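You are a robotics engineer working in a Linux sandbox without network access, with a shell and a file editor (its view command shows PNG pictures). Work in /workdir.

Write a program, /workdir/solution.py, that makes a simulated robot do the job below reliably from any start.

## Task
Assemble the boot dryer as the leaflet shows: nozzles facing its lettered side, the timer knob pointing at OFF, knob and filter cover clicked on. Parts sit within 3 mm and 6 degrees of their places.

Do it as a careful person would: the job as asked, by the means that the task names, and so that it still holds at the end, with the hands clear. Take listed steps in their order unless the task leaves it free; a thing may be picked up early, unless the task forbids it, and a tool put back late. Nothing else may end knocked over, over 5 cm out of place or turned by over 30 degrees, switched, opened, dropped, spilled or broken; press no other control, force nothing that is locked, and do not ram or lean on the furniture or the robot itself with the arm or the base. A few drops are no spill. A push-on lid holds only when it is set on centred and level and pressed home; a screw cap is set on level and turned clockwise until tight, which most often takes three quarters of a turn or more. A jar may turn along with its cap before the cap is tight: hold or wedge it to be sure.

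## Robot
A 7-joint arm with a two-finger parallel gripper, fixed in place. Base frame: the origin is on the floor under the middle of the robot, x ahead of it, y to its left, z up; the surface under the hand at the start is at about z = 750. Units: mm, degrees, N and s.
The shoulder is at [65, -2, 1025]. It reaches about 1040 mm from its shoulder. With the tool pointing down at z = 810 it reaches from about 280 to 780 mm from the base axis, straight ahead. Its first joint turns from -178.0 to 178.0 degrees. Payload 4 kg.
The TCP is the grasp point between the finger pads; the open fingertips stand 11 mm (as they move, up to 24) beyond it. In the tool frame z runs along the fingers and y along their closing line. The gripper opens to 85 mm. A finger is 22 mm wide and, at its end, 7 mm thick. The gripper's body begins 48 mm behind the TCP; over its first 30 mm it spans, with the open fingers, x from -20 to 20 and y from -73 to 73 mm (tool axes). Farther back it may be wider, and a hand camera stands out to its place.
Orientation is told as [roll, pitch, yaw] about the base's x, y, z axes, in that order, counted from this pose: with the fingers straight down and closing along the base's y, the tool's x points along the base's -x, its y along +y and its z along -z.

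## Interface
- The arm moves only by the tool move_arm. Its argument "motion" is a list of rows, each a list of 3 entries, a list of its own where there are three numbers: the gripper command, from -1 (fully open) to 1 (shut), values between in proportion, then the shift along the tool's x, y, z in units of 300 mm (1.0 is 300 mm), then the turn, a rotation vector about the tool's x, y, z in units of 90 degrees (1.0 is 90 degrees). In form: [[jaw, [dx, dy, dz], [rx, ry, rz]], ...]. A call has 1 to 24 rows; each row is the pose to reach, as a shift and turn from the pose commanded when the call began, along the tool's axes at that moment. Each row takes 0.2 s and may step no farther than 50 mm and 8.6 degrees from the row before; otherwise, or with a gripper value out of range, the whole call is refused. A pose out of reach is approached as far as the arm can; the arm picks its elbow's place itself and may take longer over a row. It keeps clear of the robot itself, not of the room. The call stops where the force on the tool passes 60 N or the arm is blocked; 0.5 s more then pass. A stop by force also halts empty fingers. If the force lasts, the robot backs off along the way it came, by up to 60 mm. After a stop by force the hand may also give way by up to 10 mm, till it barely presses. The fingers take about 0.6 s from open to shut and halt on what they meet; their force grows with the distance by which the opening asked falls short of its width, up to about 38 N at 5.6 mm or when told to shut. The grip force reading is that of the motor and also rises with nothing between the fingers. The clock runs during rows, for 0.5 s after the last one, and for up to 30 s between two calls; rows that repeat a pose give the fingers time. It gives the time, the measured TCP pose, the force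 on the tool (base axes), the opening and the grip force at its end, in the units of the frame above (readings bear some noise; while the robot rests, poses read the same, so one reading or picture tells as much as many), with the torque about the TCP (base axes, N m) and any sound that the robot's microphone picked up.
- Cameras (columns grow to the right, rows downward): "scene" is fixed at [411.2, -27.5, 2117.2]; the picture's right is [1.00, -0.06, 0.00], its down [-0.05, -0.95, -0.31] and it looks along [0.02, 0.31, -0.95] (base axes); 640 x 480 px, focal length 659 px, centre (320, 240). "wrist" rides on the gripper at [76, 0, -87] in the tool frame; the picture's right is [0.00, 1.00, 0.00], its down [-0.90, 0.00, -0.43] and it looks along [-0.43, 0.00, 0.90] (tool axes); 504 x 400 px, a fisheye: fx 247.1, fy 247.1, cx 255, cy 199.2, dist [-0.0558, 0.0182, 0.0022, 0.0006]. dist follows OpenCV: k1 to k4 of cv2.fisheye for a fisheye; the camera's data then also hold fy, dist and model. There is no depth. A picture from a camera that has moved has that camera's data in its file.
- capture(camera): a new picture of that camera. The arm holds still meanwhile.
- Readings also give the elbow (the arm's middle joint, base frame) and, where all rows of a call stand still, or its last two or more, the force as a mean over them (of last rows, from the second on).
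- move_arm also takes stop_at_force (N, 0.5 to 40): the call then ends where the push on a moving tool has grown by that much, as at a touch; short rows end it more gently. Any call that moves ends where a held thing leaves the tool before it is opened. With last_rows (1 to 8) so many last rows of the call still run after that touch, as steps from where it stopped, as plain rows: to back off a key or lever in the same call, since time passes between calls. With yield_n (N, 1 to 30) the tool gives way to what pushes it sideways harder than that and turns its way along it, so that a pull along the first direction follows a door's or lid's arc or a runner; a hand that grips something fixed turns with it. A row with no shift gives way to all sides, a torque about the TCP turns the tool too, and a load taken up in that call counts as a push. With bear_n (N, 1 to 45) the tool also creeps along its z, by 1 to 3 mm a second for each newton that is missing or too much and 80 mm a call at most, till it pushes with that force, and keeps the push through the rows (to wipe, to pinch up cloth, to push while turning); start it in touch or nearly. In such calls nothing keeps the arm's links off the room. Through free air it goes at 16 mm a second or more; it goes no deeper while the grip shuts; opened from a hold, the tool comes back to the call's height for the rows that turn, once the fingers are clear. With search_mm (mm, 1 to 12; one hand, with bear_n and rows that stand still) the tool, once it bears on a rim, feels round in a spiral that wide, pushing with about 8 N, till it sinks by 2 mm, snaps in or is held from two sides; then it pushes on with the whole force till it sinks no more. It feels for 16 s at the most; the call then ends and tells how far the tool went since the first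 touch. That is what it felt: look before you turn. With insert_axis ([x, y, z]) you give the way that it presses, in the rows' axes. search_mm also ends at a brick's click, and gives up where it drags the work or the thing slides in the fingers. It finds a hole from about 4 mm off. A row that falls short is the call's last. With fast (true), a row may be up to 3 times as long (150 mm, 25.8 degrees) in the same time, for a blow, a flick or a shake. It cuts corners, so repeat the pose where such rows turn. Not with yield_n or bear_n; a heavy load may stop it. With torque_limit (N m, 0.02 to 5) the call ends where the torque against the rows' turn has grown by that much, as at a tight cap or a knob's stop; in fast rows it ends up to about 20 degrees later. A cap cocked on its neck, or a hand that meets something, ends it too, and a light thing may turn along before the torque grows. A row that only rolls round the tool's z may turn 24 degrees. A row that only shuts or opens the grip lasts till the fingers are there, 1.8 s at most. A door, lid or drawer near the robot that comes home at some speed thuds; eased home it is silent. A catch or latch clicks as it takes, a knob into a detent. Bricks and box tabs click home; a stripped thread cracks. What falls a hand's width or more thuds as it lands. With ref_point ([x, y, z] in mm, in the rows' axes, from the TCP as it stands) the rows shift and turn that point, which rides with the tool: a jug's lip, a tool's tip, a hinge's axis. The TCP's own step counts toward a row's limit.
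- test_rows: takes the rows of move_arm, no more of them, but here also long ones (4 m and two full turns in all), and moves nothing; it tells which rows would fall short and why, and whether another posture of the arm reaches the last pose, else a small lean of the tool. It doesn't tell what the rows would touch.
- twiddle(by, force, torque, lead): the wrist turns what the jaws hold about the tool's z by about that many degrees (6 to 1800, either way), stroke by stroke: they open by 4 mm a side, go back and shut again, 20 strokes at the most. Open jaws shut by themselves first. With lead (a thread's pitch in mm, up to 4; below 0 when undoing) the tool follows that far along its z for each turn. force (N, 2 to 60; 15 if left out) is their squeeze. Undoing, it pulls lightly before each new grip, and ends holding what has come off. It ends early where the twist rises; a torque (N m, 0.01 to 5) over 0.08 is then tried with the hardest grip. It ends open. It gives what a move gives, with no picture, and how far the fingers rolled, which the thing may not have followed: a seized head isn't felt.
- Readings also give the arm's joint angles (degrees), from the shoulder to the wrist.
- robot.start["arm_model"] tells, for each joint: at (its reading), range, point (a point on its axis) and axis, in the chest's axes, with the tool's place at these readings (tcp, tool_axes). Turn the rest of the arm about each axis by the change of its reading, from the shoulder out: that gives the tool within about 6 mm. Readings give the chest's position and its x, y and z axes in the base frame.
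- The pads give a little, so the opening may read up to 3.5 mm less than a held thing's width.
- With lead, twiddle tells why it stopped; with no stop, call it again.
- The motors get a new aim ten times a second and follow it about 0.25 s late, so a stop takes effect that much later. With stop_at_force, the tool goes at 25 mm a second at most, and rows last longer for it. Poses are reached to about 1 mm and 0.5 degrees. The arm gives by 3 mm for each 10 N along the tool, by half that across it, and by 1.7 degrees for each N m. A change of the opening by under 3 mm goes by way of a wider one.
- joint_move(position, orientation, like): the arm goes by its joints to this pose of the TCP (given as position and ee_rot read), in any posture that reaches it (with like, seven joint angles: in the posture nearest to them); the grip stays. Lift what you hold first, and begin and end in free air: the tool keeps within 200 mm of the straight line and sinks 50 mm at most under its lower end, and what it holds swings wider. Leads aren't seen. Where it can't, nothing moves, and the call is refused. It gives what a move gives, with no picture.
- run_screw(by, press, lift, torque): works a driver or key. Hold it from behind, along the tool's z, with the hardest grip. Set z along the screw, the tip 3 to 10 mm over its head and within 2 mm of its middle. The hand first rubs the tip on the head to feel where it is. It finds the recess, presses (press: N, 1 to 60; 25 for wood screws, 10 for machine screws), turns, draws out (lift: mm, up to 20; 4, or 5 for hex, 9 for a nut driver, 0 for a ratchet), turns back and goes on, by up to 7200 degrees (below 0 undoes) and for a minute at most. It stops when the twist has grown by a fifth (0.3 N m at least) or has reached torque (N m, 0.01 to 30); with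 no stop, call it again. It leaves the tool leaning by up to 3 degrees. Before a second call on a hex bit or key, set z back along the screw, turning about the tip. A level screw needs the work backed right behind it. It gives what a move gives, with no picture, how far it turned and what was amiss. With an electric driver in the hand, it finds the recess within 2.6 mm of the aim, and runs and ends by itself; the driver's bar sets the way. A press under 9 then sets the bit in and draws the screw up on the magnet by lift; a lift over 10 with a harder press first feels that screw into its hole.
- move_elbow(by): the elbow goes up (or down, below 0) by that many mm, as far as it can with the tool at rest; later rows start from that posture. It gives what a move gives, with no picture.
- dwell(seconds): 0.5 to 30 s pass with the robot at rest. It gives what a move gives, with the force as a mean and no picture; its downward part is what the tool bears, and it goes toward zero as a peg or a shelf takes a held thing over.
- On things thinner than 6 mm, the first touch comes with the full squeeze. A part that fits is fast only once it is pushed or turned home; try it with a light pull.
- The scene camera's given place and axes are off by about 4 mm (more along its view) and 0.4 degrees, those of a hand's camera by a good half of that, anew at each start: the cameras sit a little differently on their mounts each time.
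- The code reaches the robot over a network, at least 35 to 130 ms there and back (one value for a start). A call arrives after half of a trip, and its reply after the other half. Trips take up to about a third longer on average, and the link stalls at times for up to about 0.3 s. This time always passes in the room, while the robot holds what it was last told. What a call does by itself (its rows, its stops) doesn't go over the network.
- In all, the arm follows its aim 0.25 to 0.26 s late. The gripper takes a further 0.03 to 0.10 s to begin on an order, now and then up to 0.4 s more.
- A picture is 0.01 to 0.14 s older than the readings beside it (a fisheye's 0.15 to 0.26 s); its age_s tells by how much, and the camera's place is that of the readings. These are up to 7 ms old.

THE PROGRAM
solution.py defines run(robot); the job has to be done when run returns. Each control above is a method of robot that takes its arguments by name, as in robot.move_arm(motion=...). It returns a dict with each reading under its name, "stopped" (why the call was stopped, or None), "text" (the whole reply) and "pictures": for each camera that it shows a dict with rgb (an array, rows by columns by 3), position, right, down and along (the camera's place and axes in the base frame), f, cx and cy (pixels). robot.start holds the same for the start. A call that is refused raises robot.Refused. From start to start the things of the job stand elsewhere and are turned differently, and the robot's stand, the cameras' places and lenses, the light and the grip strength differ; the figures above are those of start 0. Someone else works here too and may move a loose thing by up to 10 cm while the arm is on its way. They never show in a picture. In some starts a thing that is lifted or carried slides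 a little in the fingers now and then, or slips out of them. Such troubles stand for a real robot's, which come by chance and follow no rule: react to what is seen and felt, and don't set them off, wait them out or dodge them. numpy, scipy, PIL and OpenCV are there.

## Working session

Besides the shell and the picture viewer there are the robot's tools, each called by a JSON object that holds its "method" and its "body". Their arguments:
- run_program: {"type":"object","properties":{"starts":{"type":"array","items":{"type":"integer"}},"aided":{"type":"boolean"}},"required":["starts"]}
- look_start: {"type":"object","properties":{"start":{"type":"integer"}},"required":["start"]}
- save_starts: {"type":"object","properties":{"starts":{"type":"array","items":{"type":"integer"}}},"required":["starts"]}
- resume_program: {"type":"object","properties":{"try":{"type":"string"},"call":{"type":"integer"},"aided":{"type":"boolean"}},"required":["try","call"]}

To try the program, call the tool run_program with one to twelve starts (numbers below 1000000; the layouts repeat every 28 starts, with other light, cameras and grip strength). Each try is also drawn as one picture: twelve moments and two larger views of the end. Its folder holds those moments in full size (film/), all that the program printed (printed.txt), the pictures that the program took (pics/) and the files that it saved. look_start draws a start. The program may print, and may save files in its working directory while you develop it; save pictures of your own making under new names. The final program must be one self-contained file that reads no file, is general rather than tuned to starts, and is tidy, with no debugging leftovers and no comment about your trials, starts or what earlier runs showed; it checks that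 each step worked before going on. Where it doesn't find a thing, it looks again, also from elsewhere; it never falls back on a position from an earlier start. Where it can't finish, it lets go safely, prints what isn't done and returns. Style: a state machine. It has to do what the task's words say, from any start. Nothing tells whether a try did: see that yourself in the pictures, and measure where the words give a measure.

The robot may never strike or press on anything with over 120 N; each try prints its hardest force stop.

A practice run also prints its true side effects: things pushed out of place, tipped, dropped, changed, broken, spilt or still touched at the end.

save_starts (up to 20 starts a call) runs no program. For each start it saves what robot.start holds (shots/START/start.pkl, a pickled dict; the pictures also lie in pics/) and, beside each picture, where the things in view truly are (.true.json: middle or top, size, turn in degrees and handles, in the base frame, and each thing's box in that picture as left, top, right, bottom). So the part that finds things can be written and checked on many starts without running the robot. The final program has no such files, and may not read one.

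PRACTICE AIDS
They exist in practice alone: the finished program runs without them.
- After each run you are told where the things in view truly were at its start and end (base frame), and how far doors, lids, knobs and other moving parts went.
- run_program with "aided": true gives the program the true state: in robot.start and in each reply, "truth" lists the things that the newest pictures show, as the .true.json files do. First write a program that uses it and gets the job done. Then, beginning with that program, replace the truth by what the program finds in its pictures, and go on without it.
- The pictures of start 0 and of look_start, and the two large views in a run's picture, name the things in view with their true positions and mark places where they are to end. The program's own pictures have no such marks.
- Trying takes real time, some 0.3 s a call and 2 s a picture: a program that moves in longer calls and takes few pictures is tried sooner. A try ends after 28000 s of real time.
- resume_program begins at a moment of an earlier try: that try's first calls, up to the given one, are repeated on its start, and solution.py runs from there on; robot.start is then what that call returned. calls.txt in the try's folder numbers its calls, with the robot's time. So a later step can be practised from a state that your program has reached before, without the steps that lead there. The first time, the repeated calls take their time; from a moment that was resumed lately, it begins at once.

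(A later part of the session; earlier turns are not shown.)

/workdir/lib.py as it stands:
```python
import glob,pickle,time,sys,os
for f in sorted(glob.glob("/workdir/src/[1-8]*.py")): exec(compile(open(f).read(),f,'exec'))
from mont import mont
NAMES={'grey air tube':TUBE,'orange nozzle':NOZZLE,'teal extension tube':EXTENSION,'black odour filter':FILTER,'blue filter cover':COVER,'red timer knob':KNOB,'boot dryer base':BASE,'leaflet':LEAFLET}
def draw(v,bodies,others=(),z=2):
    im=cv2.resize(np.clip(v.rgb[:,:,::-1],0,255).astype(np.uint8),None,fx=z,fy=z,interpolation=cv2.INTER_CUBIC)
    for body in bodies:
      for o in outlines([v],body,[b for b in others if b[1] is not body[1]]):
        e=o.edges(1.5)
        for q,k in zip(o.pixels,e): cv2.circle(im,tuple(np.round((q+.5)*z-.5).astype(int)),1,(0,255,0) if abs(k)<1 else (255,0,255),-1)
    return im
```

View /workdir/v/a.png

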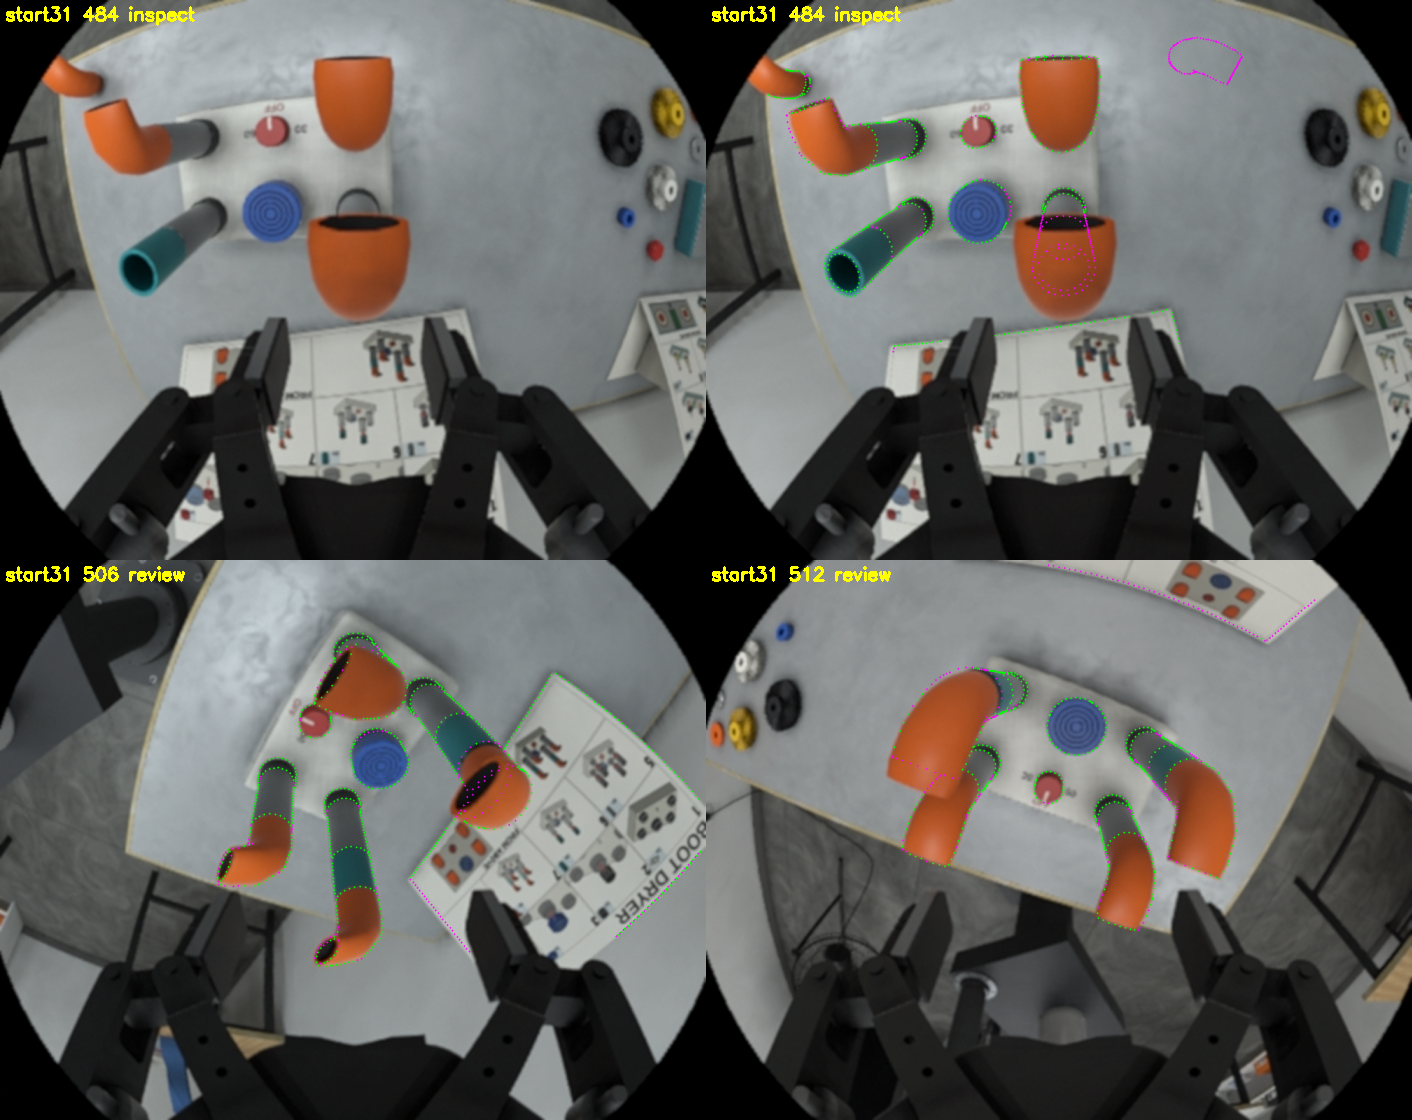

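```bash
cd /workdir && cat src/40_vision.py show.py; ls runs | sed 's/_start.*//' | uniq -c | tail -12
```

```text
# ----------------------------------------------------------------------------
# Vision: the outline of a shape is matched to the edges in pictures.
# A "body" is a pair of a shape and its pose.
# ----------------------------------------------------------------------------

FISHEYE_HALF_ANGLE = np.radians(58)


def sample(image, pixels):
    flat = pixels.reshape(-1, 2).astype(np.float32)
    grid = np.resize(flat, (len(flat) // 1024 + 1, 1024, 2)) if len(flat) else np.zeros((1, 1, 2), np.float32)
    values = cv2.remap(image, grid, None, cv2.INTER_LINEAR, borderMode=cv2.BORDER_REPLICATE)
    return values.reshape(-1, *image.shape[2:])[:len(flat)].reshape(pixels.shape[:-1] + image.shape[2:])


def ramp(values, zero, one):
    return np.clip((values - zero) / (one - zero), 0, 1)


def chroma(rgb):
    rgb = np.asarray(rgb, np.float32)
    level = rgb.mean(-1, keepdims=True)
    return (rgb - level) / (level + 12)


def likeness(rgb, colour):
    """From 0 to 1, how well each pixel could be a lit or shaded patch of that colour."""
    seen, wanted = chroma(rgb), chroma(colour)
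    strength, full = np.linalg.norm(seen, axis=-1), np.linalg.norm(wanted)
    if full > 0.1:
        return ramp(unit(seen) @ unit(wanted), 0.85, 0.94) * ramp(strength / full, 0.2, 0.4)
    level = rgb.mean(-1)
    return ramp(strength, 0.3, 0.2) * ramp(level, colour[0] + 70, colour[0] + 40) * ramp(level / colour[0], 0, 0.2)


class View:
    """A picture. lens holds the camera's correction: shift, turn, and focal length in per cent."""

    def __init__(self, picture, lens, opening=None):
        rgb = np.asarray(picture["rgb"], np.float32)
        height, width = rgb.shape[:2]
        typical = np.percentile(rgb[:height * 3 // 5, width // 5:-width // 5].reshape(-1, 3), 60, axis=0)
        cast = np.clip(typical / typical.mean(), 0.87, 1.15)
        self.rgb = rgb * np.float32(150 / np.clip(typical.mean(), 100, 220) / cast)
        axes = Rotation.from_matrix(np.c_[picture["right"], picture["down"], picture["along"]]).as_matrix()
        self.given = pose(picture["position"], axes)
        self.focal = np.array([picture["f"], picture.get("fy", picture["f"])])
        self.middle = np.array([picture["cx"], picture["cy"]])
        self.size = np.array([width, height])
        self.dist = picture["dist"] if picture.get("model") == "fisheye" else None
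        self.lens = lens
        self.tool = self.given @ inverse(CAMERA_IN_TOOL)
        self.blockers = [] if opening is None else [(hand_shape(round(np.clip(opening, 0, 85))), self.tool)]
        self.light_backdrop = True
        self._blurred, self._like = {}, {}

    def of_held_part(self):
        """The same picture in the tool frame, where anything may lie behind an outline."""
        view = copy.copy(self)
        view.given, view.tool, view.light_backdrop = CAMERA_IN_TOOL, np.eye(4), False
        view.blockers = [(shape, view.tool) for shape, _ in self.blockers]
        return view

    def frame(self, lens=None):
        lens = self.lens if lens is None else lens
        return self.given @ pose(lens[:3], turn(lens[3:6]))

    @property
    def eye(self):
        return self.frame()[:3, 3]

    def project(self, points, lens=None):
        lens = self.lens if lens is None else lens
        local = apply(inverse(self.frame(lens)), points)
        if self.dist is None:
            scale = 1 / np.maximum(local[..., 2], 1.0)
        else:
            off_axis = np.hypot(local[..., 0], local[..., 1]) + 1e-9
            angle = np.arctan2(off_axis, local[..., 2])
            scale = angle * np.polyval([*self.dist[::-1], 1], angle ** 2) / off_axis
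        return self.middle + self.focal * (1 + lens[6] / 100) * local[..., :2] * scale[..., None]

    def mm_per_pixel(self, point):
        return np.linalg.norm(point - self.eye) / self.focal[0]

    def in_picture(self, pixels):
        inside = np.all((pixels > 3) & (pixels < self.size - 4), -1)
        if self.dist is not None:
            inside &= np.linalg.norm(pixels - self.middle, axis=-1) < self.focal[0] * FISHEYE_HALF_ANGLE
        return inside

    def sees(self, points, bodies=()):
        seen = self.in_picture(self.project(points))
        for shape, frame in (*self.blockers, *bodies):
            back = inverse(frame)
            seen[seen] = ~shape.hides(apply(back, self.eye), apply(back, points[seen]))
        return seen

    def blurred(self, sigma):
        """The picture and its gradients along columns and rows, blurred by about sigma pixels."""
        sigma = 0.7 * 1.4 ** max(0, round(np.log(sigma / 0.7) / np.log(1.4)))
        if sigma not in self._blurred:
            image = cv2.GaussianBlur(self.rgb, (0, 0), sigma)
            slopes = [cv2.Sobel(image, -1, dx, 1 - dx, scale=(sigma + 0.6) / 8) for dx in (1, 0)]
            self._blurred = dict([*self._blurred.items()][-2:] + [(sigma, (image, *slopes))])
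        return self._blurred[sigma]

    @cached_property
    def light(self):
        """The picture in proportion to the light, where the lens's blur does not displace edges."""
        return cv2.GaussianBlur(self.rgb ** 2, (0, 0), 0.7)

    def like(self, colour):
        if colour not in self._like:
            self._like[colour] = likeness(self.blurred(0.7)[0], colour).astype(np.float32)
        return self._like[colour]

    def rectified(self, frame, half, cell):
        """The picture on the xy plane of frame (rows along y), and the points of that grid."""
        ticks = np.arange(-half, half + cell / 2, cell)
        points = apply(frame, np.dstack([*np.meshgrid(ticks, ticks), np.zeros((len(ticks),) * 2)]))
        return sample(self.blurred(0.7)[0], self.project(points)), points


class Outline:
    """The visible edge points of a body in one view."""

    def __init__(self, view, body, others, spacing):
        shape, frame = body
        back = inverse(frame)
        eye = apply(back, view.eye)
        points, tangents, inward, colours, step, outer = shape.outline(eye, spacing)
        exposed = ~shape.hides(eye, points)
        placed = apply(frame, points)
        pixels = view.project(placed)
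        along = unit(view.project(apply(frame, points + tangents / 10)) - pixels)
        normals = np.c_[along[:, 1], -along[:, 0]]
        normals *= np.sign(np.sum(normals * (view.project(apply(frame, points + inward / 10)) - pixels), 1))[:, None]
        keep = exposed & view.sees(placed, others)
        grey = step.mean(1, keepdims=True)
        self.view, self.share = view, keep.sum() / max(exposed.sum(), 1)
        self.points, self.pixels, self.normals, self.outer = points[keep], pixels[keep], normals[keep], outer[keep]
        self.tint = unit(step - 0.7 * grey)[keep]
        self.either_way = (outer & (np.abs(step).max(1) < (60 if view.light_backdrop else 255)))[keep]
        self.fills = [(colour, self.outer & np.all(colours[keep] == colour, 1))
                      for colour in set(map(tuple, colours[keep & outer])) - {HOLE}]

    def __len__(self):
        return len(self.points)

    def filled(self, pixels, inward):
        """From 0 to 1, whether the body's colour begins at these pixels (rows of one per point)."""
        fill = np.ones(pixels.shape[:-1])
        for colour, which in self.fills:
            like, step = self.view.like(colour), self.normals[which] * inward
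            fill[:, which] = sample(like, pixels[:, which] + step)
            if np.ptp(colour) and not self.view.light_backdrop:
                fill[:, which] *= 1 - 0.7 * sample(like, pixels[:, which] - 2 * step)
        return fill

    def contrast(self, slopes):
        """The strength of colour slopes (rows of one per point) as edges of the expected kind."""
        return np.where(self.either_way, np.linalg.norm(slopes, axis=-1), np.sum(slopes * self.tint, -1))

    def agreement(self, frames, blur):
        """For each pose and point, from 0 to 1, how well the picture shows the expected edge."""
        pixels = self.view.project(apply(frames, self.points))
        gx, gy = (sample(image, pixels) for image in self.view.blurred(blur)[1:])
        nx, ny = self.normals.T[..., None]
        across, along = np.maximum(self.contrast(gx * nx + gy * ny), 0), self.contrast(gx * ny - gy * nx)
        fill = self.filled(pixels, 1.3 + blur)
        return across ** 2 / (across ** 2 + along ** 2 + 30) * fill * self.view.in_picture(pixels)

    def edges(self, reach):
        """The offset along each normal to the fitting edge, NaN where there is none."""
        ticks = np.arange(-reach - 0.5, reach + 0.51, 0.25)
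        profile = sample(self.view.light, self.pixels[:, None] + self.normals[:, None] * ticks[:, None])
        profile = profile / (2 * np.sqrt(profile.mean((1, 2), keepdims=True)) + 10)
        slope = self.contrast(np.swapaxes(profile[:, 4:] - profile[:, :-4], 0, 1)).T
        ticks, before, here, after = ticks[3:-3], slope[:, :-2], slope[:, 1:-1], slope[:, 2:]
        peaks = (here >= before) & (here > after) & (here > 4) & (self.outer[:, None] | (np.abs(ticks) <= 2))
        peaks &= self.filled(self.pixels + self.normals * ticks[:, None, None], 1.5).T > 0.25
        merit = np.where(peaks, np.sqrt(np.abs(here)) * np.exp(-1.4 * (ticks / reach) ** 2), 0)
        best = np.arange(len(merit)), merit.argmax(1)
        bend = np.minimum(before[best] - 2 * here[best] + after[best], -1e-6)
        offsets = ticks[best[1]] + 0.125 * (before[best] - after[best]) / bend
        return np.where(merit[best] > 0, offsets, np.nan)


def outlines(views, body, others=(), pixels_apart=2.0):
    """The body's outlines in the views that show a fair part of it."""
    shape, frame = body
    found = []
    for view in views:
        spacing = max(pixels_apart * view.mm_per_pixel(apply(frame, shape.centre)), shape.radius / 40)
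        outline = Outline(view, body, others, spacing)
        if len(outline) >= 10 and outline.share > 0.15:
            found.append(outline)
    return found


def best_of(views, body, frames, step, others=()):
    """Of poses near the body's own and about step mm apart, the best match and its score."""
    scores, weight = np.zeros(len(frames)), 1e-9
    for outline in outlines(views, body, others, 3.0):
        blur = 0.5 * step / outline.view.mm_per_pixel(apply(body[1], body[0].centre))
        scores += in_batches(lambda some: outline.agreement(some, blur).mean(1), frames) * outline.share
        weight += outline.share
    best = scores.argmax()
    return frames[best], scores[best] / weight


def slid_about(frame, about, xs, ys, zs):
    """The pose shifted over a grid along the axes of about."""
    offsets = np.array(list(itertools.product(xs, ys, zs))) @ about[:3, :3].T
    frames = np.tile(frame, (len(offsets), 1, 1))
    frames[:, :3, 3] += offsets
    return frames


def span(half, step):
    return np.arange(-(half // step), half // step + 1) * step


def fit(views, body, about, slack, others=(), reaches=(3.0, 2.0, 1.5), lens_slack=None):
    """Refine a pose. slack is how far it may shift and turn along the axes of about.
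    With lens_slack the correction of the views' camera is refined along with it."""
    shape, start = body
    lens = views[0].lens
    slack = np.r_[slack, np.zeros(7) if lens_slack is None else lens_slack]
    free = np.flatnonzero(slack)
    guess = np.r_[np.zeros(6), lens]
    for reach in reaches:
        matches = []
        for outline in outlines(views, (shape, nudged(start, guess, about)), others):
            offsets = outline.edges(reach)
            hit = ~np.isnan(offsets)
            targets = outline.pixels[hit] + outline.normals[hit] * offsets[hit, None]
            matches.append((outline.view, outline.points[hit], outline.normals[hit], targets))
        count = sum(len(match[1]) for match in matches)
        if count < 10:
            break

        def misses(values):
            frame, trial = nudged(start, values, about), None if lens_slack is None else values[6:]
            return np.concatenate([np.sum(normals * (view.project(apply(frame, points), trial) - targets), 1)
                                   for view, points, normals, targets in matches])

        for _ in range(3):
            miss = misses(guess)
            slopes = np.array([misses(guess + 0.01 * np.eye(13)[k]) - miss for k in free]).T / 0.01
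            weights = min(1, 40 * len(matches) / count) / 0.3 ** 2 / (1 + (4 * miss / reach) ** 2)
            normal = slopes.T @ (slopes * weights[:, None]) + np.diag(slack[free] ** -2.0)
            guess[free] -= np.linalg.solve(normal, slopes.T @ (miss * weights) + guess[free] / slack[free] ** 2)
        if lens_slack is not None:
            lens[:] = guess[6:]
    return nudged(start, guess, about)


def quality(views, body, others=()):
    """From 0 to 1, how much of the outline the views confirm; and how many whole views that makes."""
    score, weight = 0.0, 1e-9
    for outline in outlines(views, body, others):
        sharp = np.abs(np.nan_to_num(outline.edges(2.0), nan=9)) < 1.0
        score += outline.share * np.mean(sharp * outline.agreement(body[1][None], 0.7)[0])
        weight += outline.share
    return score / weight, weight


from lib import *
class _Pic(dict):
    def __getitem__(s,k):
        if k!='rgb': return dict.__getitem__(s,k)
        f=open(s['file'],'rb'); f.seek(s['png'][0]); return cv2.imdecode(np.frombuffer(f.read(s['png'][1]),np.uint8),1)[:,:,::-1]
def load_log(run):
    p=(glob.glob(f'/workdir/runs/{run}/log.pkl') or glob.glob(f'/workdir/runs/{run}*/log.pkl'))[0]; L=pickle.load(open(p,'rb'))
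    for e in L:
        if e[0]=='capture' and 'png' in e[2]['pictures']['wrist']: e[2]['pictures']['wrist']=_Pic(e[2]['pictures']['wrist'],file=p[:-7]+'pics.bin')
    return L
def view_of(L,i):
    c=L[i][3]; return View(L[i][2]['pictures']['wrist'],c['lens'].copy(),c['width'])
def scene_at(L,i):
    c=L[i][3]; sc=Scene(c['base'],c['leaflet'],[Thing(PART_KINDS[k],f) for k,f in c['loose']],[SEATS[k] for k in c['filled']]); return sc
if __name__=='__main__':
    L=load_log(sys.argv[1]); ims=[]; raw='raw' in sys.argv; crop='crop' in sys.argv
    for i in [int(a) for a in sys.argv[2:] if a.isdigit()]:
        while L[i][0]!='capture': i-=1
        v=view_of(L,i); c=L[i][3]; sc=scene_at(L,i); B=[]
        if c['base'] is not None and not raw:
            m=c['move']; B=[b for b in sc.bodies() if not(c['holding'] and np.array_equal(b[1],m['frame']))]
            if c['holding']: B.append((PART_KINDS[m['kind']].shape,v.tool@m['grip']))
        im=draw(v,B,B); im=im[150:760,260:760] if crop else cv2.resize(im,None,fx=.6,fy=.6,interpolation=cv2.INTER_AREA)
        cv2.putText(im,f"{i} {c['state']}",(5,20),0,.7,(0,255,255),2); ims.append(im)
    mont(ims,'/workdir/v/a.png',min(len(ims),4 if crop else 3),.9 if crop else 1)
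      1 013
      1 014
      1 015
      6 016
     12 017
     12 018
     12 019
     12 020
     12 021
      8 022
      8 023
      8 024
```

```bash
cd /workdir && cat lib.py | head -30; cat src/20_mesh.py | sed -n 1,117p; cat src/10_geom.py | sed -n 1,93p
```

```text
import glob,pickle,time,sys,os
for f in sorted(glob.glob("/workdir/src/[1-8]*.py")): exec(compile(open(f).read(),f,'exec'))
from mont import mont
NAMES={'grey air tube':TUBE,'orange nozzle':NOZZLE,'teal extension tube':EXTENSION,'black odour filter':FILTER,'blue filter cover':COVER,'red timer knob':KNOB,'boot dryer base':BASE,'leaflet':LEAFLET}
def draw(v,bodies,others=(),z=2):
    im=cv2.resize(np.clip(v.rgb[:,:,::-1],0,255).astype(np.uint8),None,fx=z,fy=z,interpolation=cv2.INTER_CUBIC)
    for body in bodies:
      for o in outlines([v],body,[b for b in others if b[1] is not body[1]]):
        e=o.edges(1.5)
        for q,k in zip(o.pixels,e): cv2.circle(im,tuple(np.round((q+.5)*z-.5).astype(int)),1,(0,255,0) if abs(k)<1 else (255,0,255),-1)
    return im
# ----------------------------------------------------------------------------
# Shapes: surfaces lofted through rings, with a rough colour for each band.
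# ----------------------------------------------------------------------------

BACKDROP = (165, 165, 165)
HOLE = (25, 25, 25)


def ring(radius, z, at=(0, 0), sides=40):
    angles = np.arange(sides) * 2 * np.pi / sides
    return np.c_[at[0] + radius * np.cos(angles), at[1] + radius * np.sin(angles), np.full(sides, z)]


def oval(ahead, z, tilt, half_width, half_depth, sides=40):
    """A cross-section of a duct that bends towards -y."""
    section = ring(1.0, 0.0, sides=sides) * (half_width, half_depth, 0)
    return apply(pose((0, -ahead, z), turn([tilt, 0, 0])), section)


def lathe(profile, at=(0, 0), sides=40):
    """A loft from rows of (radius, height, colour of the band up to the next row)."""
    return [(ring(r, float(z), at, sides), colour) for r, z, colour in profile]


def block(low, high, colour=None):
    (x0, y0, z0), (x1, y1, z1) = low, high
    corners = np.array([[x0, y0], [x1, y0], [x1, y1], [x0, y1]], float)
    middle = np.tile(corners.mean(0), (4, 1))
    levels = ((middle, z0), (corners, z0), (corners, z1), (middle, z1))
    return [(np.c_[xy, np.full(4, z)], colour) for xy, z in levels]


class Shape:
    """A mesh of quads. Bands without a colour hide things but give no edges."""

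    def __init__(self, *lofts):
        self.lofts = lofts
        quads, colours, edges = [], [], []
        for loft in lofts:
            first, sides = len(quads), len(loft[0][0])
            for band, ((low, colour), (high, _)) in enumerate(zip(loft, loft[1:])):
                for k in range(sides):
                    n, here = (k + 1) % sides, len(quads)
                    quads.append([low[k], low[n], high[n], high[k]])
                    colours.append(colour or (np.nan,) * 3)
                    edges.append((low[n], high[n], here, first + band * sides + n))
                    if band:
                        edges.append((low[k], low[n], here - sides, here))
        self.quads, self.colours = np.array(quads), np.array(colours, float)
        self.normals = unit(np.cross(self.quads[:, 2] - self.quads[:, 0], self.quads[:, 3] - self.quads[:, 1]))
        self.middles = self.quads.mean(1)
        self.ends = np.array([edge[:2] for edge in edges])
        self.faces = np.array([edge[2:] for edge in edges])
        self.corners = np.unique(self.quads.reshape(-1, 3), axis=0)
        self.centre = (self.corners.min(0) + self.corners.max(0)) / 2
        self.radius = np.linalg.norm(self.corners - self.centre, axis=1).max()

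    def moved_lofts(self, frame):
        return [[(apply(frame, points), colour) for points, colour in loft] for loft in self.lofts]

    @cached_property
    def cloud(self):
        """Points spread over the surface, for clearance checks."""
        spacing = 4.0 if self.radius < 100 else 7.0
        points = []
        for a, b, c, d in self.quads:
            across = max(np.linalg.norm(b - a), np.linalg.norm(c - d))
            s = np.linspace(0, 1, int(across / spacing) + 2)[:, None, None]
            t = np.linspace(0, 1, int(np.linalg.norm(d - a) / spacing) + 2)[None, :, None]
            points.append(((a + s * (b - a)) * (1 - t) + (d + s * (c - d)) * t).reshape(-1, 3))
        points = np.vstack(points)
        points = points[np.argsort(-points[:, 2])]
        return points[np.unique(np.round(points / spacing), axis=0, return_index=True)[1]]

    def facing(self, eye):
        return np.sum(self.normals * (eye - self.middles), 1) > 0

    def outline(self, eye, spacing):
        """Points on the edges that face eye, with their tangents, the way into the nearer
        band, its colour, the colour step towards it, and whether they stand against the backdrop."""
        front = self.facing(eye)
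        a, b = self.faces.T
        near, far = np.where(front[a], a, b), np.where(front[a], b, a)
        outer = (front[a] != front[b]) & np.any(self.colours[far] != HOLE, 1)
        step = self.colours[near] - np.where(outer[:, None], BACKDROP, self.colours[far])
        keep = np.flatnonzero(front[near] & (np.nan_to_num(np.abs(step)).max(1) > 0))
        span = self.ends[keep, 1] - self.ends[keep, 0]
        run = np.r_[0, np.cumsum(np.linalg.norm(span, axis=1))]
        along = np.arange(spacing / 2, run[-1], spacing)
        index = np.searchsorted(run, along, side="right") - 1
        share = (along - run[index]) / np.diff(run)[index]
        edge = keep[index]
        points = self.ends[edge, 0] + span[index] * share[:, None]
        inward = unit(self.middles[near[edge]] - self.ends[edge].mean(1))
        return points, unit(span[index]), inward, self.colours[near[edge]], step[edge], outer[edge]

    def hides(self, eye, points):
        """Which of the points lie behind this shape as seen from eye."""
        rays = points - eye
        reach = np.linalg.norm(rays, axis=1)
        rays = rays / reach[:, None]
        hidden = np.zeros(len(points), bool)
        near = np.linalg.norm(np.cross(rays, self.centre - eye), axis=1) < self.radius
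        if near.any():
            front = self.facing(eye)
            corners, normals = self.quads[front] - eye, self.normals[front]
            inside = np.ones((near.sum(), len(corners)), bool)
            for k in range(4):
                inside &= rays[near] @ np.cross(corners[:, k - 1], corners[:, k]).T <= 1e-9
            ray, face = np.nonzero(inside)
            ray = np.flatnonzero(near)[ray]
            slope = np.minimum(np.sum(rays[ray] * normals[face], 1), -1e-9)
            depth = np.sum(corners[face, 0] * normals[face], 1) / slope
            hidden[ray[depth < reach[ray] - 3]] = True
        return hidden


import copy
import itertools
from dataclasses import dataclass, field, replace
from enum import Enum, auto
from functools import cached_property, lru_cache

import cv2
import numpy as np
from scipy.ndimage import gaussian_filter
from scipy.spatial import ConvexHull
from scipy.spatial.transform import Rotation

# ----------------------------------------------------------------------------
# Rigid motions. A pose is a 4 x 4 matrix; lengths in mm, angles in degrees.
# ----------------------------------------------------------------------------

UP = np.array([0.0, 0.0, 1.0])
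TOOL_DOWN = np.diag([-1.0, 1.0, -1.0])


def pose(position=(0, 0, 0), rotation=None):
    result = np.eye(4)
    result[:3, 3] = position
    if rotation is not None:
        result[:3, :3] = rotation
    return result


def turn(vector):
    """Rotation matrix of a rotation vector."""
    return cv2.Rodrigues(np.radians(np.asarray(vector, float)))[0]


def turn_vector(rotation):
    return Rotation.from_matrix(rotation[:3, :3]).as_rotvec(degrees=True)


def yawed(angle):
    return turn([0, 0, angle])


def inverse(frame):
    return pose(-frame[:3, :3].T @ frame[:3, 3], frame[:3, :3].T)


def apply(frame, points):
    """The points moved by a pose; with a stack of poses, one set of points for each."""
    origin = frame[:3, 3] if frame.ndim == 2 else frame[:, None, :3, 3]
    return np.asarray(points) @ np.swapaxes(frame[..., :3, :3], -1, -2) + origin


def nudged(frame, change, about):
    """frame after a shift and a turn (six numbers) along the axes of the pose about."""
    return about @ pose(change[:3], turn(change[3:6])) @ inverse(about) @ frame


def shifted(frame, offset):
    result = frame.copy()
    result[..., :3, 3] += offset
    return result


def unit(vectors):
    return vectors / (np.linalg.norm(vectors, axis=-1, keepdims=True) + 1e-12)


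def wrap(angle):
    return (angle + 180.0) % 360.0 - 180.0


def heading(vector):
    return np.degrees(np.arctan2(vector[..., 1], vector[..., 0]))


def tilt_of(frame):
    return np.degrees(np.arccos(np.clip(frame[..., 2, 2], -1, 1)))


def tipped(up):
    """The least rotation that makes a direction point up."""
    up = unit(np.asarray(up, float))
    return turn(unit(np.cross(up, UP)) * np.degrees(np.arccos(up[2])))


def in_batches(function, items, size=128):
    """function(items), worked out piecemeal to spare memory."""
    return np.concatenate([function(items[k:k + size]) for k in range(0, len(items), size)] or [np.zeros(0)])


def flat_distance(a, b):
    return np.linalg.norm(np.asarray(a)[..., :2] - np.asarray(b)[..., :2], axis=-1)
```

```bash
cd /workdir && cat src/70_plan.py
```

```text
# ----------------------------------------------------------------------------
# Planning: grasps, places to put a part, and ways between them.
# ----------------------------------------------------------------------------

LEAST_GAP = 4
GAP_COSTS = ((16, 0.3), (12, 0.6), (8, 1.2), (LEAST_GAP, 4.0))     # for having less than that gap
STOPOVER_COST, MAKESHIFT_COST, SHOVE_COST, CLEARING_COST = 5.0, 5.0, 18.0, 25.0
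RETRY_COST = 4.0        # for each try in vain at the same place
MOST_LEAN = 72.0
PARTS_TOP = 100.0       # no loose part stands taller
SURVEY_HEIGHT = 315.0   # of the TCP over the table; clears the leaflets
CARRYING_GAP = 30.0     # under a carried part: it has not far to fall, and room to slide
LOOK_HEIGHT = 15.0      # above a seat's hover height, for the first look at it
SHOVE_RUN_UP = 7.0
WITHDRAWAL = 60.0       # of the open hand from a part that it has let go
SPINS = np.array([pose(rotation=yawed(angle)) for angle in range(0, 360, 15)])
NO_WAY = np.inf


@lru_cache(maxsize=32)
def hand_points(opening):
    """Points on the surface of the hand."""
    points = []
    for boxes, spacing in ((finger_boxes(opening)[:-2], 12), (finger_boxes(opening)[-2:] + HOUSING_BOXES, 24)):
        for low, high in boxes:
            ticks = [np.linspace(a, b, int((b - a) / spacing) + 2) for a, b in zip(low, high)]
            grid = np.array(list(itertools.product(*ticks)))
            points.append(grid[np.any((grid == low) | (grid == high), 1)])
    return np.vstack(points)


def hand_gap(tool, opening, points):
    """The distance from the hand to the nearest of the points."""
    low, high = np.array(finger_boxes(opening) + HOUSING_BOXES, float).transpose(1, 0, 2)[:, :, None]
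    local = apply(inverse(tool), points)
    return np.linalg.norm(np.maximum(np.maximum(low - local, local - high), 0), axis=-1).min()


@dataclass
class Grasps:
    """Tool poses in a part's frame. Those of one family differ only by a turn about the part's axis."""
    tools: np.ndarray
    costs: np.ndarray
    families: np.ndarray

    def among(self, which):
        return Grasps(self.tools[which], self.costs[which], self.families[which])

    def best_kin(self, costs):
        """For each grasp, the index of the cheapest one in its family."""
        order = np.lexsort((costs, self.families))
        return order[np.searchsorted(self.families[order], self.families)]


@lru_cache(maxsize=None)
def grasps_of(kind, makeshift=False):
    """The grasps with the pads flat on the part's sides."""
    def fits(tool):
        return (hand_gap(tool, kind.width + 6, kind.shape.cloud) > 0.5 and
                all(hand_gap(backed_off(tool, back), kind.width + 12, kind.shape.cloud) > 2.5 for back in (20, 40)))

    found = []
    holds = [(hold, MAKESHIFT_COST) for hold in kind.makeshifts] if makeshift else zip(kind.holds, itertools.count(0, 0.6))
    for (hold, cost), lean in itertools.product(holds, range(-180, 180, 10)):
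        section = pose((0, -hold.ahead, hold.height), turn([hold.tilt, 0, 0]))
        tools = backed_off(section @ SPINS @ pose(rotation=turn([0, lean, 0]) @ TOOL_DOWN),
                           tip_length(kind.width) - hold.overshoot)
        if kind is NOZZLE:
            found += [([tool], cost) for tool in (tools if hold.round else tools[6::12]) if fits(tool)]
        elif fits(tools[0]):
            found.append((tools, cost))
    rows = [(tool, cost, family) for family, (tools, cost) in enumerate(found) for tool in tools]
    return Grasps(*map(np.array, zip(*rows)))


def hover_height(seat):
    return (seat.hover if seat else 5) + LOOK_HEIGHT


@dataclass
class Transfer:
    """A plan to take a part to a seat, or to a place on the table if seat is None."""
    part: Thing
    grip: np.ndarray        # the part's pose in the tool frame
    opening: float          # of the fingers as they come down around it
    goal: np.ndarray        # the part's pose in its place
    seat: Seat
    cost: float

    @property
    def pick(self):
        return self.part.frame @ inverse(self.grip)

    @property
    def release(self):
        return self.goal @ inverse(self.grip)

    @property
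    def hover(self):
        return shifted(self.release, hover_height(self.seat) * UP)


@dataclass
class Shove:
    """A plan to push a part with the shut fingers to where it can be grasped."""
    part: Thing
    start: np.ndarray       # of the tool
    shift: np.ndarray
    cost: float


class Planner:
    """Plans the handling of one part (or none) among the other things as they stand now."""

    def __init__(self, reach, scene, part=None):
        self.reach, self.scene, self.part = reach, scene, part
        points, suspects = scene.points(part), [scene.clutter]
        if not scene.complete:      # a lost part may be anywhere on top of the dryer
            above = apply(scene.base, scene.dryer[0].cloud) + PARTS_TOP * UP
            suspects.append(np.minimum(above, (np.inf, np.inf, scene.ceiling)))
        self.known, self.all = Relief(scene, points), Relief(scene, np.vstack([points, *suspects]))

    # ---- costs of stacks of tool poses -------------------------------------

    def arm_points(self, tools, opening):
        """Points on the hand and on the underside of the forearm."""
        wrists, elbows = self.reach.wrist(tools), self.reach.postures(tools)[2]
        axis = np.linspace(wrists, (wrists + elbows) / 2, 5, axis=1)
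        underside = np.vstack([ring(55, 0, sides=8), ring(40, -40, sides=8), ring(0, -55, sides=1)])
        forearm = (axis[:, :, None] + underside).reshape(len(tools), -1, 3)
        return np.hstack([apply(tools, hand_points(round(opening))), forearm])

    def strain(self, tools):
        """The cost of poses by their lean and by how near they take the arm to its limits."""
        possible, joints, _ = self.reach.postures(tools)
        lean, bend, twist = 180 - tilt_of(tools), joints[:, 3], np.abs(joints[:, 6])
        costs = ((lean / 30) ** 2 + 2 * np.maximum(-tools[:, 2, 0], 0) + ramp(bend, 35, 15) + ramp(bend, 130, 142)
                 + 0.2 * (twist / 180) ** 2 + ramp(twist, 140, 170))
        for nearby in (backed_off(tools, 70), shifted(tools, 45 * UP)):
            possible &= self.reach.postures(nearby)[0]
        return np.where(possible & (lean < MOST_LEAN), costs, NO_WAY)

    def handling(self, tools, opening, least_gap=LEAST_GAP):
        """The cost of coming to these poses, or of leaving them, along the fingers."""
        def tightness(some):
            costs, tight = np.zeros(len(some)), np.arange(len(some))
            points = np.hstack([self.arm_points(backed_off(some, back), opening) for back in (0, 30, 65)])
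            for relief, gap, cost in [(self.all, *limit) for limit in GAP_COSTS] + [(self.known, least_gap, NO_WAY)]:
                short = relief.shortfall(points, gap) > 0
                tight, points = tight[short], points[short]
                costs[tight] += cost
            return costs

        costs = self.strain(tools)
        fair = costs < NO_WAY
        costs[fair] += in_batches(tightness, tools[fair])
        return costs

    def let_go_heights(self, tools):
        """How far above its place the part has to be let go, so that the fingers stay clear."""
        points = apply(tools, hand_points(round(self.part.kind.width + 12)))
        return np.maximum(self.known.shortfall(points, LEAST_GAP) + 0.01, 0)

    def placing(self, tools, seat, most_fall):
        """The cost of putting the part down with these poses."""
        costs = self.strain(tools)
        fair = np.flatnonzero(costs < NO_WAY)
        heights = self.let_go_heights(tools[fair]) if most_fall else np.zeros(len(fair))
        costs[fair] = self.handling(shifted(tools[fair], np.minimum(heights, most_fall)[:, None] * UP),
                                    self.part.kind.width + 12) + heights / (10 if seat else 2)
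        return costs

    def seating(self, grasps, seat):
        """For each grasp, the cost of seating the part and the tool's pose for it."""
        tools = self.scene.place_of(seat) @ grasps.tools
        costs = self.placing(tools, seat, 0 if seat.kind.clicks else seat.depth - 7)
        kin = slice(None) if seat.kind.directed else grasps.best_kin(costs)
        return costs[kin], tools[kin]

    def retrying(self, tools):
        """The cost of coming again to where the fingers have been in vain."""
        return sum(RETRY_COST * (np.linalg.norm(tools[:, :3, 3] - place, axis=1) < 20) for place in self.scene.tried)

    def picking(self, frame, makeshift=False):
        """The part's grasps, and for each the cost of taking it so and the opening to come with."""
        grasps = grasps_of(self.part.kind, makeshift)
        tools, least_gap = frame @ grasps.tools, LEAST_GAP // 2 if makeshift else LEAST_GAP
        openings = np.minimum(self.part.kind.width + np.array([14, 8] if makeshift else [24, 12]), FULL_OPENING)
        costs = np.array([self.handling(tools, opening, least_gap) + k for k, opening in enumerate(openings)])
        sight = np.linspace(CAMERA_IN_TOOL[:3, 3], (0, 0, 15), 12)[:-3]
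        blind = self.known.shortfall(apply(tools, sight), 8) > 0
        return grasps, costs.min(0) + grasps.costs + 2 * blind + self.retrying(tools), openings[costs.argmin(0)]

    def least_picking(self, frame):
        """The cost of taking the part in this pose, with a few grasps to choose from."""
        cost = np.sort(self.picking(frame)[1])[2]
        return cost if cost < MAKESHIFT_COST + 3 else min(cost, np.sort(self.picking(frame, True)[1])[2])

    # ---- ways to the seat --------------------------------------------------

    def table_grid(self, spacing, inside):
        ticks = span(RELIEF_HALF, spacing)
        places = self.scene.base[:3, 3] + [(x, y, 0) for x in ticks for y in ticks]
        return places[self.scene.inside(places) > inside]

    @cached_property
    def spots(self):
        """Free places on the table: where the part is, and the roomiest ones near it."""
        part, places = self.part, self.table_grid(15, 25)
        room = self.all.room(places)
        merit = np.minimum(room, 120) - 0.1 * flat_distance(places, part.centre)
        fallen = not part.upright and self.all.room(part.centre) > part.kind.shape.radius + 8
        chosen = [part.centre] if fallen and self.scene.inside(part.centre) > 0 else []
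        for k in np.argsort(-merit):
            if len(chosen) < 8 and room[k] > part.kind.shape.radius + 15 and all(
                    flat_distance(places[k], other) > 70 for other in chosen):
                chosen.append(places[k])
        return chosen

    @cached_property
    def stopovers(self):
        """Resting poses of the part at the free places."""
        part, kind = self.part, self.part.kind
        rotations = list(SPINS[:None if kind is NOZZLE else 1, :3, :3])
        if not part.upright:
            lying = max(kind.rests, key=lambda rest: rest[2] @ part.frame[2, :3]) if kind is NOZZLE else ON_SIDE
            rotations += list(SPINS[::2, :3, :3] @ lying)
        if kind.clicks and tilt_of(part.frame) > 100:
            rotations.append(INVERTED)
        return [Thing(kind, resting_pose(kind, rotation, spot, self.scene.floor))
                for spot in self.spots for rotation in rotations]

    def setting_down(self, grasps, most_fall=0):
        """For each stopover and grasp, the cost of that pose, and the best grasp of the same family."""
        costs = np.array([self.placing(stop.frame @ grasps.tools, None, most_fall) for stop in self.stopovers])
        return costs, np.array([grasps.best_kin(row) for row in costs])

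    def costs_onward(self, seat):
        """For each stopover, the cost of the way from there to the seat."""
        grasps = grasps_of(self.part.kind)
        costs, kin = self.setting_down(grasps)
        seating = self.seating(grasps, seat)[0]
        seating = np.array([seating[grasps.best_kin(seating)] + (0 if stop.ready else NO_WAY) for stop in self.stopovers])
        onward = np.full(len(costs), NO_WAY)
        for _ in range(4):
            by_table = (np.take_along_axis(costs, kin, 1) + onward[:, None]).min(0)
            onward = (costs + grasps.costs + np.minimum(seating, by_table)).min(1) + STOPOVER_COST
        return onward

    def to_seat(self, grasps, picking, openings, seat):
        """The best transfer straight to the seat; its cost is NO_WAY if there is none."""
        costs, tools = self.seating(grasps, seat)
        k = np.argmin(costs + picking)
        grip = inverse(grasps.tools[k])
        return Transfer(self.part, grip, openings[k], tools[k] @ grip, seat, costs[k] + picking[k])

    def to_table(self, grasps, picking, openings, onward, most_fall=0):
        """The best transfer to a stopover, given the cost of going on from each."""
        usable = np.isin(grasps.families, grasps.families[picking <= picking.min() + 12])
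        grasps, picking, openings = grasps.among(usable), picking[usable], openings[usable]
        costs, kin = self.setting_down(grasps, most_fall)
        ways = np.array([flat_distance(stop.centre, self.part.centre) / 300 for stop in self.stopovers])
        costs = np.take_along_axis(costs, kin, 1) + picking + (onward + ways)[:, None]
        stop, k = np.unravel_index(costs.argmin(), costs.shape)
        grip = inverse(grasps.tools[k])
        release = self.stopovers[stop].frame @ grasps.tools[kin[stop, k]]
        return Transfer(self.part, grip, openings[k], release @ grip, None, costs[stop, k])

    def direct(self, seat):
        grasps, picking, openings = self.picking(self.part.frame)
        way = flat_distance(self.part.centre, self.scene.place_of(seat)[:3, 3]) / 300
        return self.to_seat(grasps, picking + (way if self.part.ready else NO_WAY), openings, seat)

    def indirect(self, seat, makeshift=False):
        return self.to_table(*self.picking(self.part.frame, makeshift), self.costs_onward(seat))

    def out_of_the_way(self, place):
        """A transfer that clears the part away from a place."""
        onward = [NO_WAY if flat_distance(stop.centre, place) < 150 else 3 * (not stop.upright) for stop in self.stopovers]
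        return self.to_table(*self.picking(self.part.frame), np.array(onward))

    def as_held(self, move, seat):
        """The best way on for a part that is already in the hand: to the seat if one is given, or to the table."""
        spins = SPINS[:1 if self.part.kind is NOZZLE else None]
        grasps = Grasps(spins @ inverse(move.grip), np.zeros(len(spins)), np.zeros(len(spins), int))
        picking, openings = np.r_[0, np.full(len(spins) - 1, NO_WAY)], np.full(len(spins), move.opening)
        if seat:
            return self.to_seat(grasps, picking, openings, seat)
        onward = np.array([8.0 * (not stop.upright) for stop in self.stopovers])
        return self.to_table(grasps, picking, openings, onward, 15)

    def pushing_poses(self, way):
        """Poses of the shut hand with its tips just behind the part, for a push along a level direction."""
        centre, cloud = self.part.centre, apply(self.part.frame, self.part.kind.shape.cloud)
        in_line = cloud[np.abs((cloud - centre) @ np.cross(UP, way)) < 12]
        behind = centre + way * (((in_line - centre) @ way).min() - SHOVE_RUN_UP - 10)
        leans = [turn([*lean, 0]) for lean in itertools.product(span(45, 9), repeat=2) if np.hypot(*lean) <= 45]
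        tools = np.array([pose(behind, lean @ yawed(heading(way) + angle) @ TOOL_DOWN)
                          for lean in leans for angle in range(0, 360, 45)])
        tools = backed_off(tools, tip_length(0))
        tools = shifted(tools, np.outer(cloud[:, 2].min() + 7 - apply(tools, hand_points(0))[..., 2].min(1), UP))
        return tools[[min(hand_gap(backed_off(tool, back), 0, cloud[::2]) for back in (0, 25)) > 3 for tool in tools]]

    def shoves(self):
        """Pushes towards places where the part can be grasped. Those that would set it rolling cost more."""
        part, scene = self.part, self.scene
        rolls = part.kind is not NOZZLE and 45 < tilt_of(part.frame) < 135
        cloud = apply(part.frame, part.kind.shape.cloud)
        for angle in range(0, 360, 45):
            way = yawed(heading(part.frame[:, 2] if rolls else scene.base[:, 0]) + angle)[:, 0]
            front = part.centre + way * ((cloud - part.centre) @ way).max()
            tools, stroke = self.pushing_poses(way), None
            if not len(tools):
                continue
            costs, risk = self.handling(tools, 0), 8 if rolls and angle % 180 else 0
            for distance in range(20, 240, 20):
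                shift, run = distance * way, (distance + SHOVE_RUN_UP) * way
                pushing = self.handling(shifted(tools, run), 0)
                costs = np.maximum(costs, pushing)
                if costs.min() < NO_WAY:
                    stroke = Shove(part, tools[costs.argmin()], run, costs.min() + risk + np.max(self.retrying(tools)))
                hemmed = (self.all.shortfall((front + shift)[None], 10) > 0
                          or self.known.burial(cloud + shift) > self.known.burial(cloud) + 0.02)
                astray = scene.inside(front + shift) < min(scene.inside(front), 0) - 30
                if hemmed or astray or not stroke or pushing.min() == NO_WAY:
                    break
                picking = self.least_picking(shifted(part.frame, shift))
                yield replace(stroke, cost=SHOVE_COST + stroke.cost + picking + distance / 40)

    # ---- ways through the air ----------------------------------------------

    def standoff(self, tool):
        """The pose behind a grasp from which the hand looks, clear above the loose parts."""
        rise = self.scene.floor + PARTS_TOP + 12 - apply(tool, hand_points(FULL_OPENING))[:, 2].min()
        choices = (backed_off(tool, back) for back in np.linspace(np.clip(rise / -tool[2, 2], 70, 125), 70, 4))
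        return next((choice for choice in choices if self.reach.posture(choice)[0]), backed_off(tool, 70))

    def lift(self, tools, opening, grip=None):
        """How far the poses must rise: a load stays low, an empty hand above all loose parts."""
        points = self.arm_points(tools, opening)
        if grip is None:
            height = PARTS_TOP + 35
        else:
            height, points = CARRYING_GAP, np.hstack([points, apply(tools @ grip, self.part.kind.shape.cloud[::3])])
        return np.maximum(self.all.shortfall(points, 18) + 12, self.scene.floor + height - points[..., 2].min(1))

    def cleared(self, tool, opening, grip=None):
        """A pose near this one that is attainable and clear of everything."""
        for _ in range(3):
            tool = self.reach.attainable(shifted(tool, max(self.lift(tool[None], opening, grip)[0], 0) * UP))
        return tool

    def against_table(self, tool, grip):
        """A pose near this one from which the camera sees the held part with bare table behind it."""
        centre = apply(tool @ grip, self.part.kind.shape.centre)
        ray = unit(centre - apply(tool, CAMERA_IN_TOOL[:3, 3]))
        behind = centre + ray * min((centre[2] - self.scene.floor) / max(-ray[2], 0.1), 250)
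        places = self.table_grid(20, 0)
        place = places[np.argmax(np.minimum(self.all.room(places), 55) - 0.15 * flat_distance(places, behind))]
        return self.cleared(shifted(tool, (place - behind) * (1, 1, 0)), self.part.kind.width, grip)

    def viewpoints(self, target, distance, styles):
        """Free tool poses that look at target, one for each (sideways lean, outward lean, twist)."""
        bearing = heading(target - self.reach.shoulder)
        aim = CAMERA_IN_TOOL[:3, 3] + turn([0, -14, 0]) @ UP * distance
        for style in styles:
            rotation = self.reach.from_polar(bearing, 0, 0, *style)[:3, :3]
            tool = pose(target - rotation @ aim, rotation)
            if self.scene.borders is not None and self.scene.inside(tool[:3, 3]) < -120:
                tool[2, 3] = max(tool[2, 3], self.scene.floor + SURVEY_HEIGHT)
            yield self.cleared(self.reach.attainable(tool), FULL_OPENING)

    def route(self, start, goal, opening, step, grip=None):
        """Poses that rise from start and lead to above goal. A load goes where a fall would do least harm."""
        def way(via):
            tools = self.reach.track(start, goal, step, via)
            heights = np.r_[start[2, 3], start[2, 3] + self.lift(tools, opening, grip), goal[2, 3]]
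            heights = np.max([heights[:-2], heights[1:-1], heights[2:]], 0)
            run = np.cumsum(np.r_[0, flat_distance(tools[1:, :3, 3], tools[:-1, :3, 3]) + 5])
            tools[:, 2, 3] = np.max(heights - np.abs(run - run[:, None]), 1)
            harm = 1 + 20 * ~self.reach.postures(tools)[0] + (tools[:, 2, 3] - min(start[2, 3], goal[2, 3])) / 40
            if grip is not None:
                places = apply(tools @ grip, self.part.kind.shape.centre[None])[:, 0]
                harm *= 1 + ramp(self.scene.inside(places), 50, -50) + (self.all.heights[self.all.cells(places)] > 0)
            return np.trapezoid(harm, run), tools

        detours = [] if self.scene.borders is None else self.table_grid(150 if grip is None else 60, 0)
        length = flat_distance(start[:3, 3], goal[:3, 3])
        ways = [way([place]) for place in detours
                if flat_distance(start[:3, 3], place) + flat_distance(place, goal[:3, 3]) < 1.5 * length + 50]
        tools = min([way([]), *ways], key=lambda option: option[0])[1]
        possible = self.reach.postures(tools)[0]
        return [tool if fine else self.cleared(tool, opening, grip) for tool, fine in zip(tools, possible)]


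def plan_next(reach, scene, parts, seat):
    """The next transfer or shove towards filling the seat with one of the parts, or None.
    The more roundabout ways are worked out only if the plainer ones are poor."""
    def clearings():
        unhindered = Planner(reach, replace(scene, loose=[part]), part).least_picking(part.frame)
        neighbours = [other for other in scene.loose if 0 < flat_distance(other.centre, part.centre) < 150]
        for other in sorted(neighbours, key=lambda other: flat_distance(other.centre, part.centre)):
            planner = Planner(reach, scene, other)
            if planner.spots and (move := planner.out_of_the_way(part.centre)).cost < NO_WAY:
                return [replace(move, cost=CLEARING_COST + min(unhindered, 2 * CLEARING_COST))]
        return []

    part, planners = parts[0], [Planner(reach, scene, part) for part in parts]
    stages = ((0, lambda: [planner.direct(seat) for planner in planners if seat in scene.open_seats()]),
              (STOPOVER_COST + 2, lambda: [planner.indirect(seat) for planner in planners if planner.spots]),
              (MAKESHIFT_COST + 15, lambda: [planner.indirect(seat, True) for planner in planners if planner.spots]),
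              (SHOVE_COST + 10, planners[0].shoves),
              (CLEARING_COST + 5, clearings))
    best = None
    for worth_from, options in stages:
        if best is None or best.cost > worth_from:
            best = min((plan for plan in (best, *options()) if plan and plan.cost < NO_WAY),
                       key=lambda plan: plan.cost, default=None)
    return best
```

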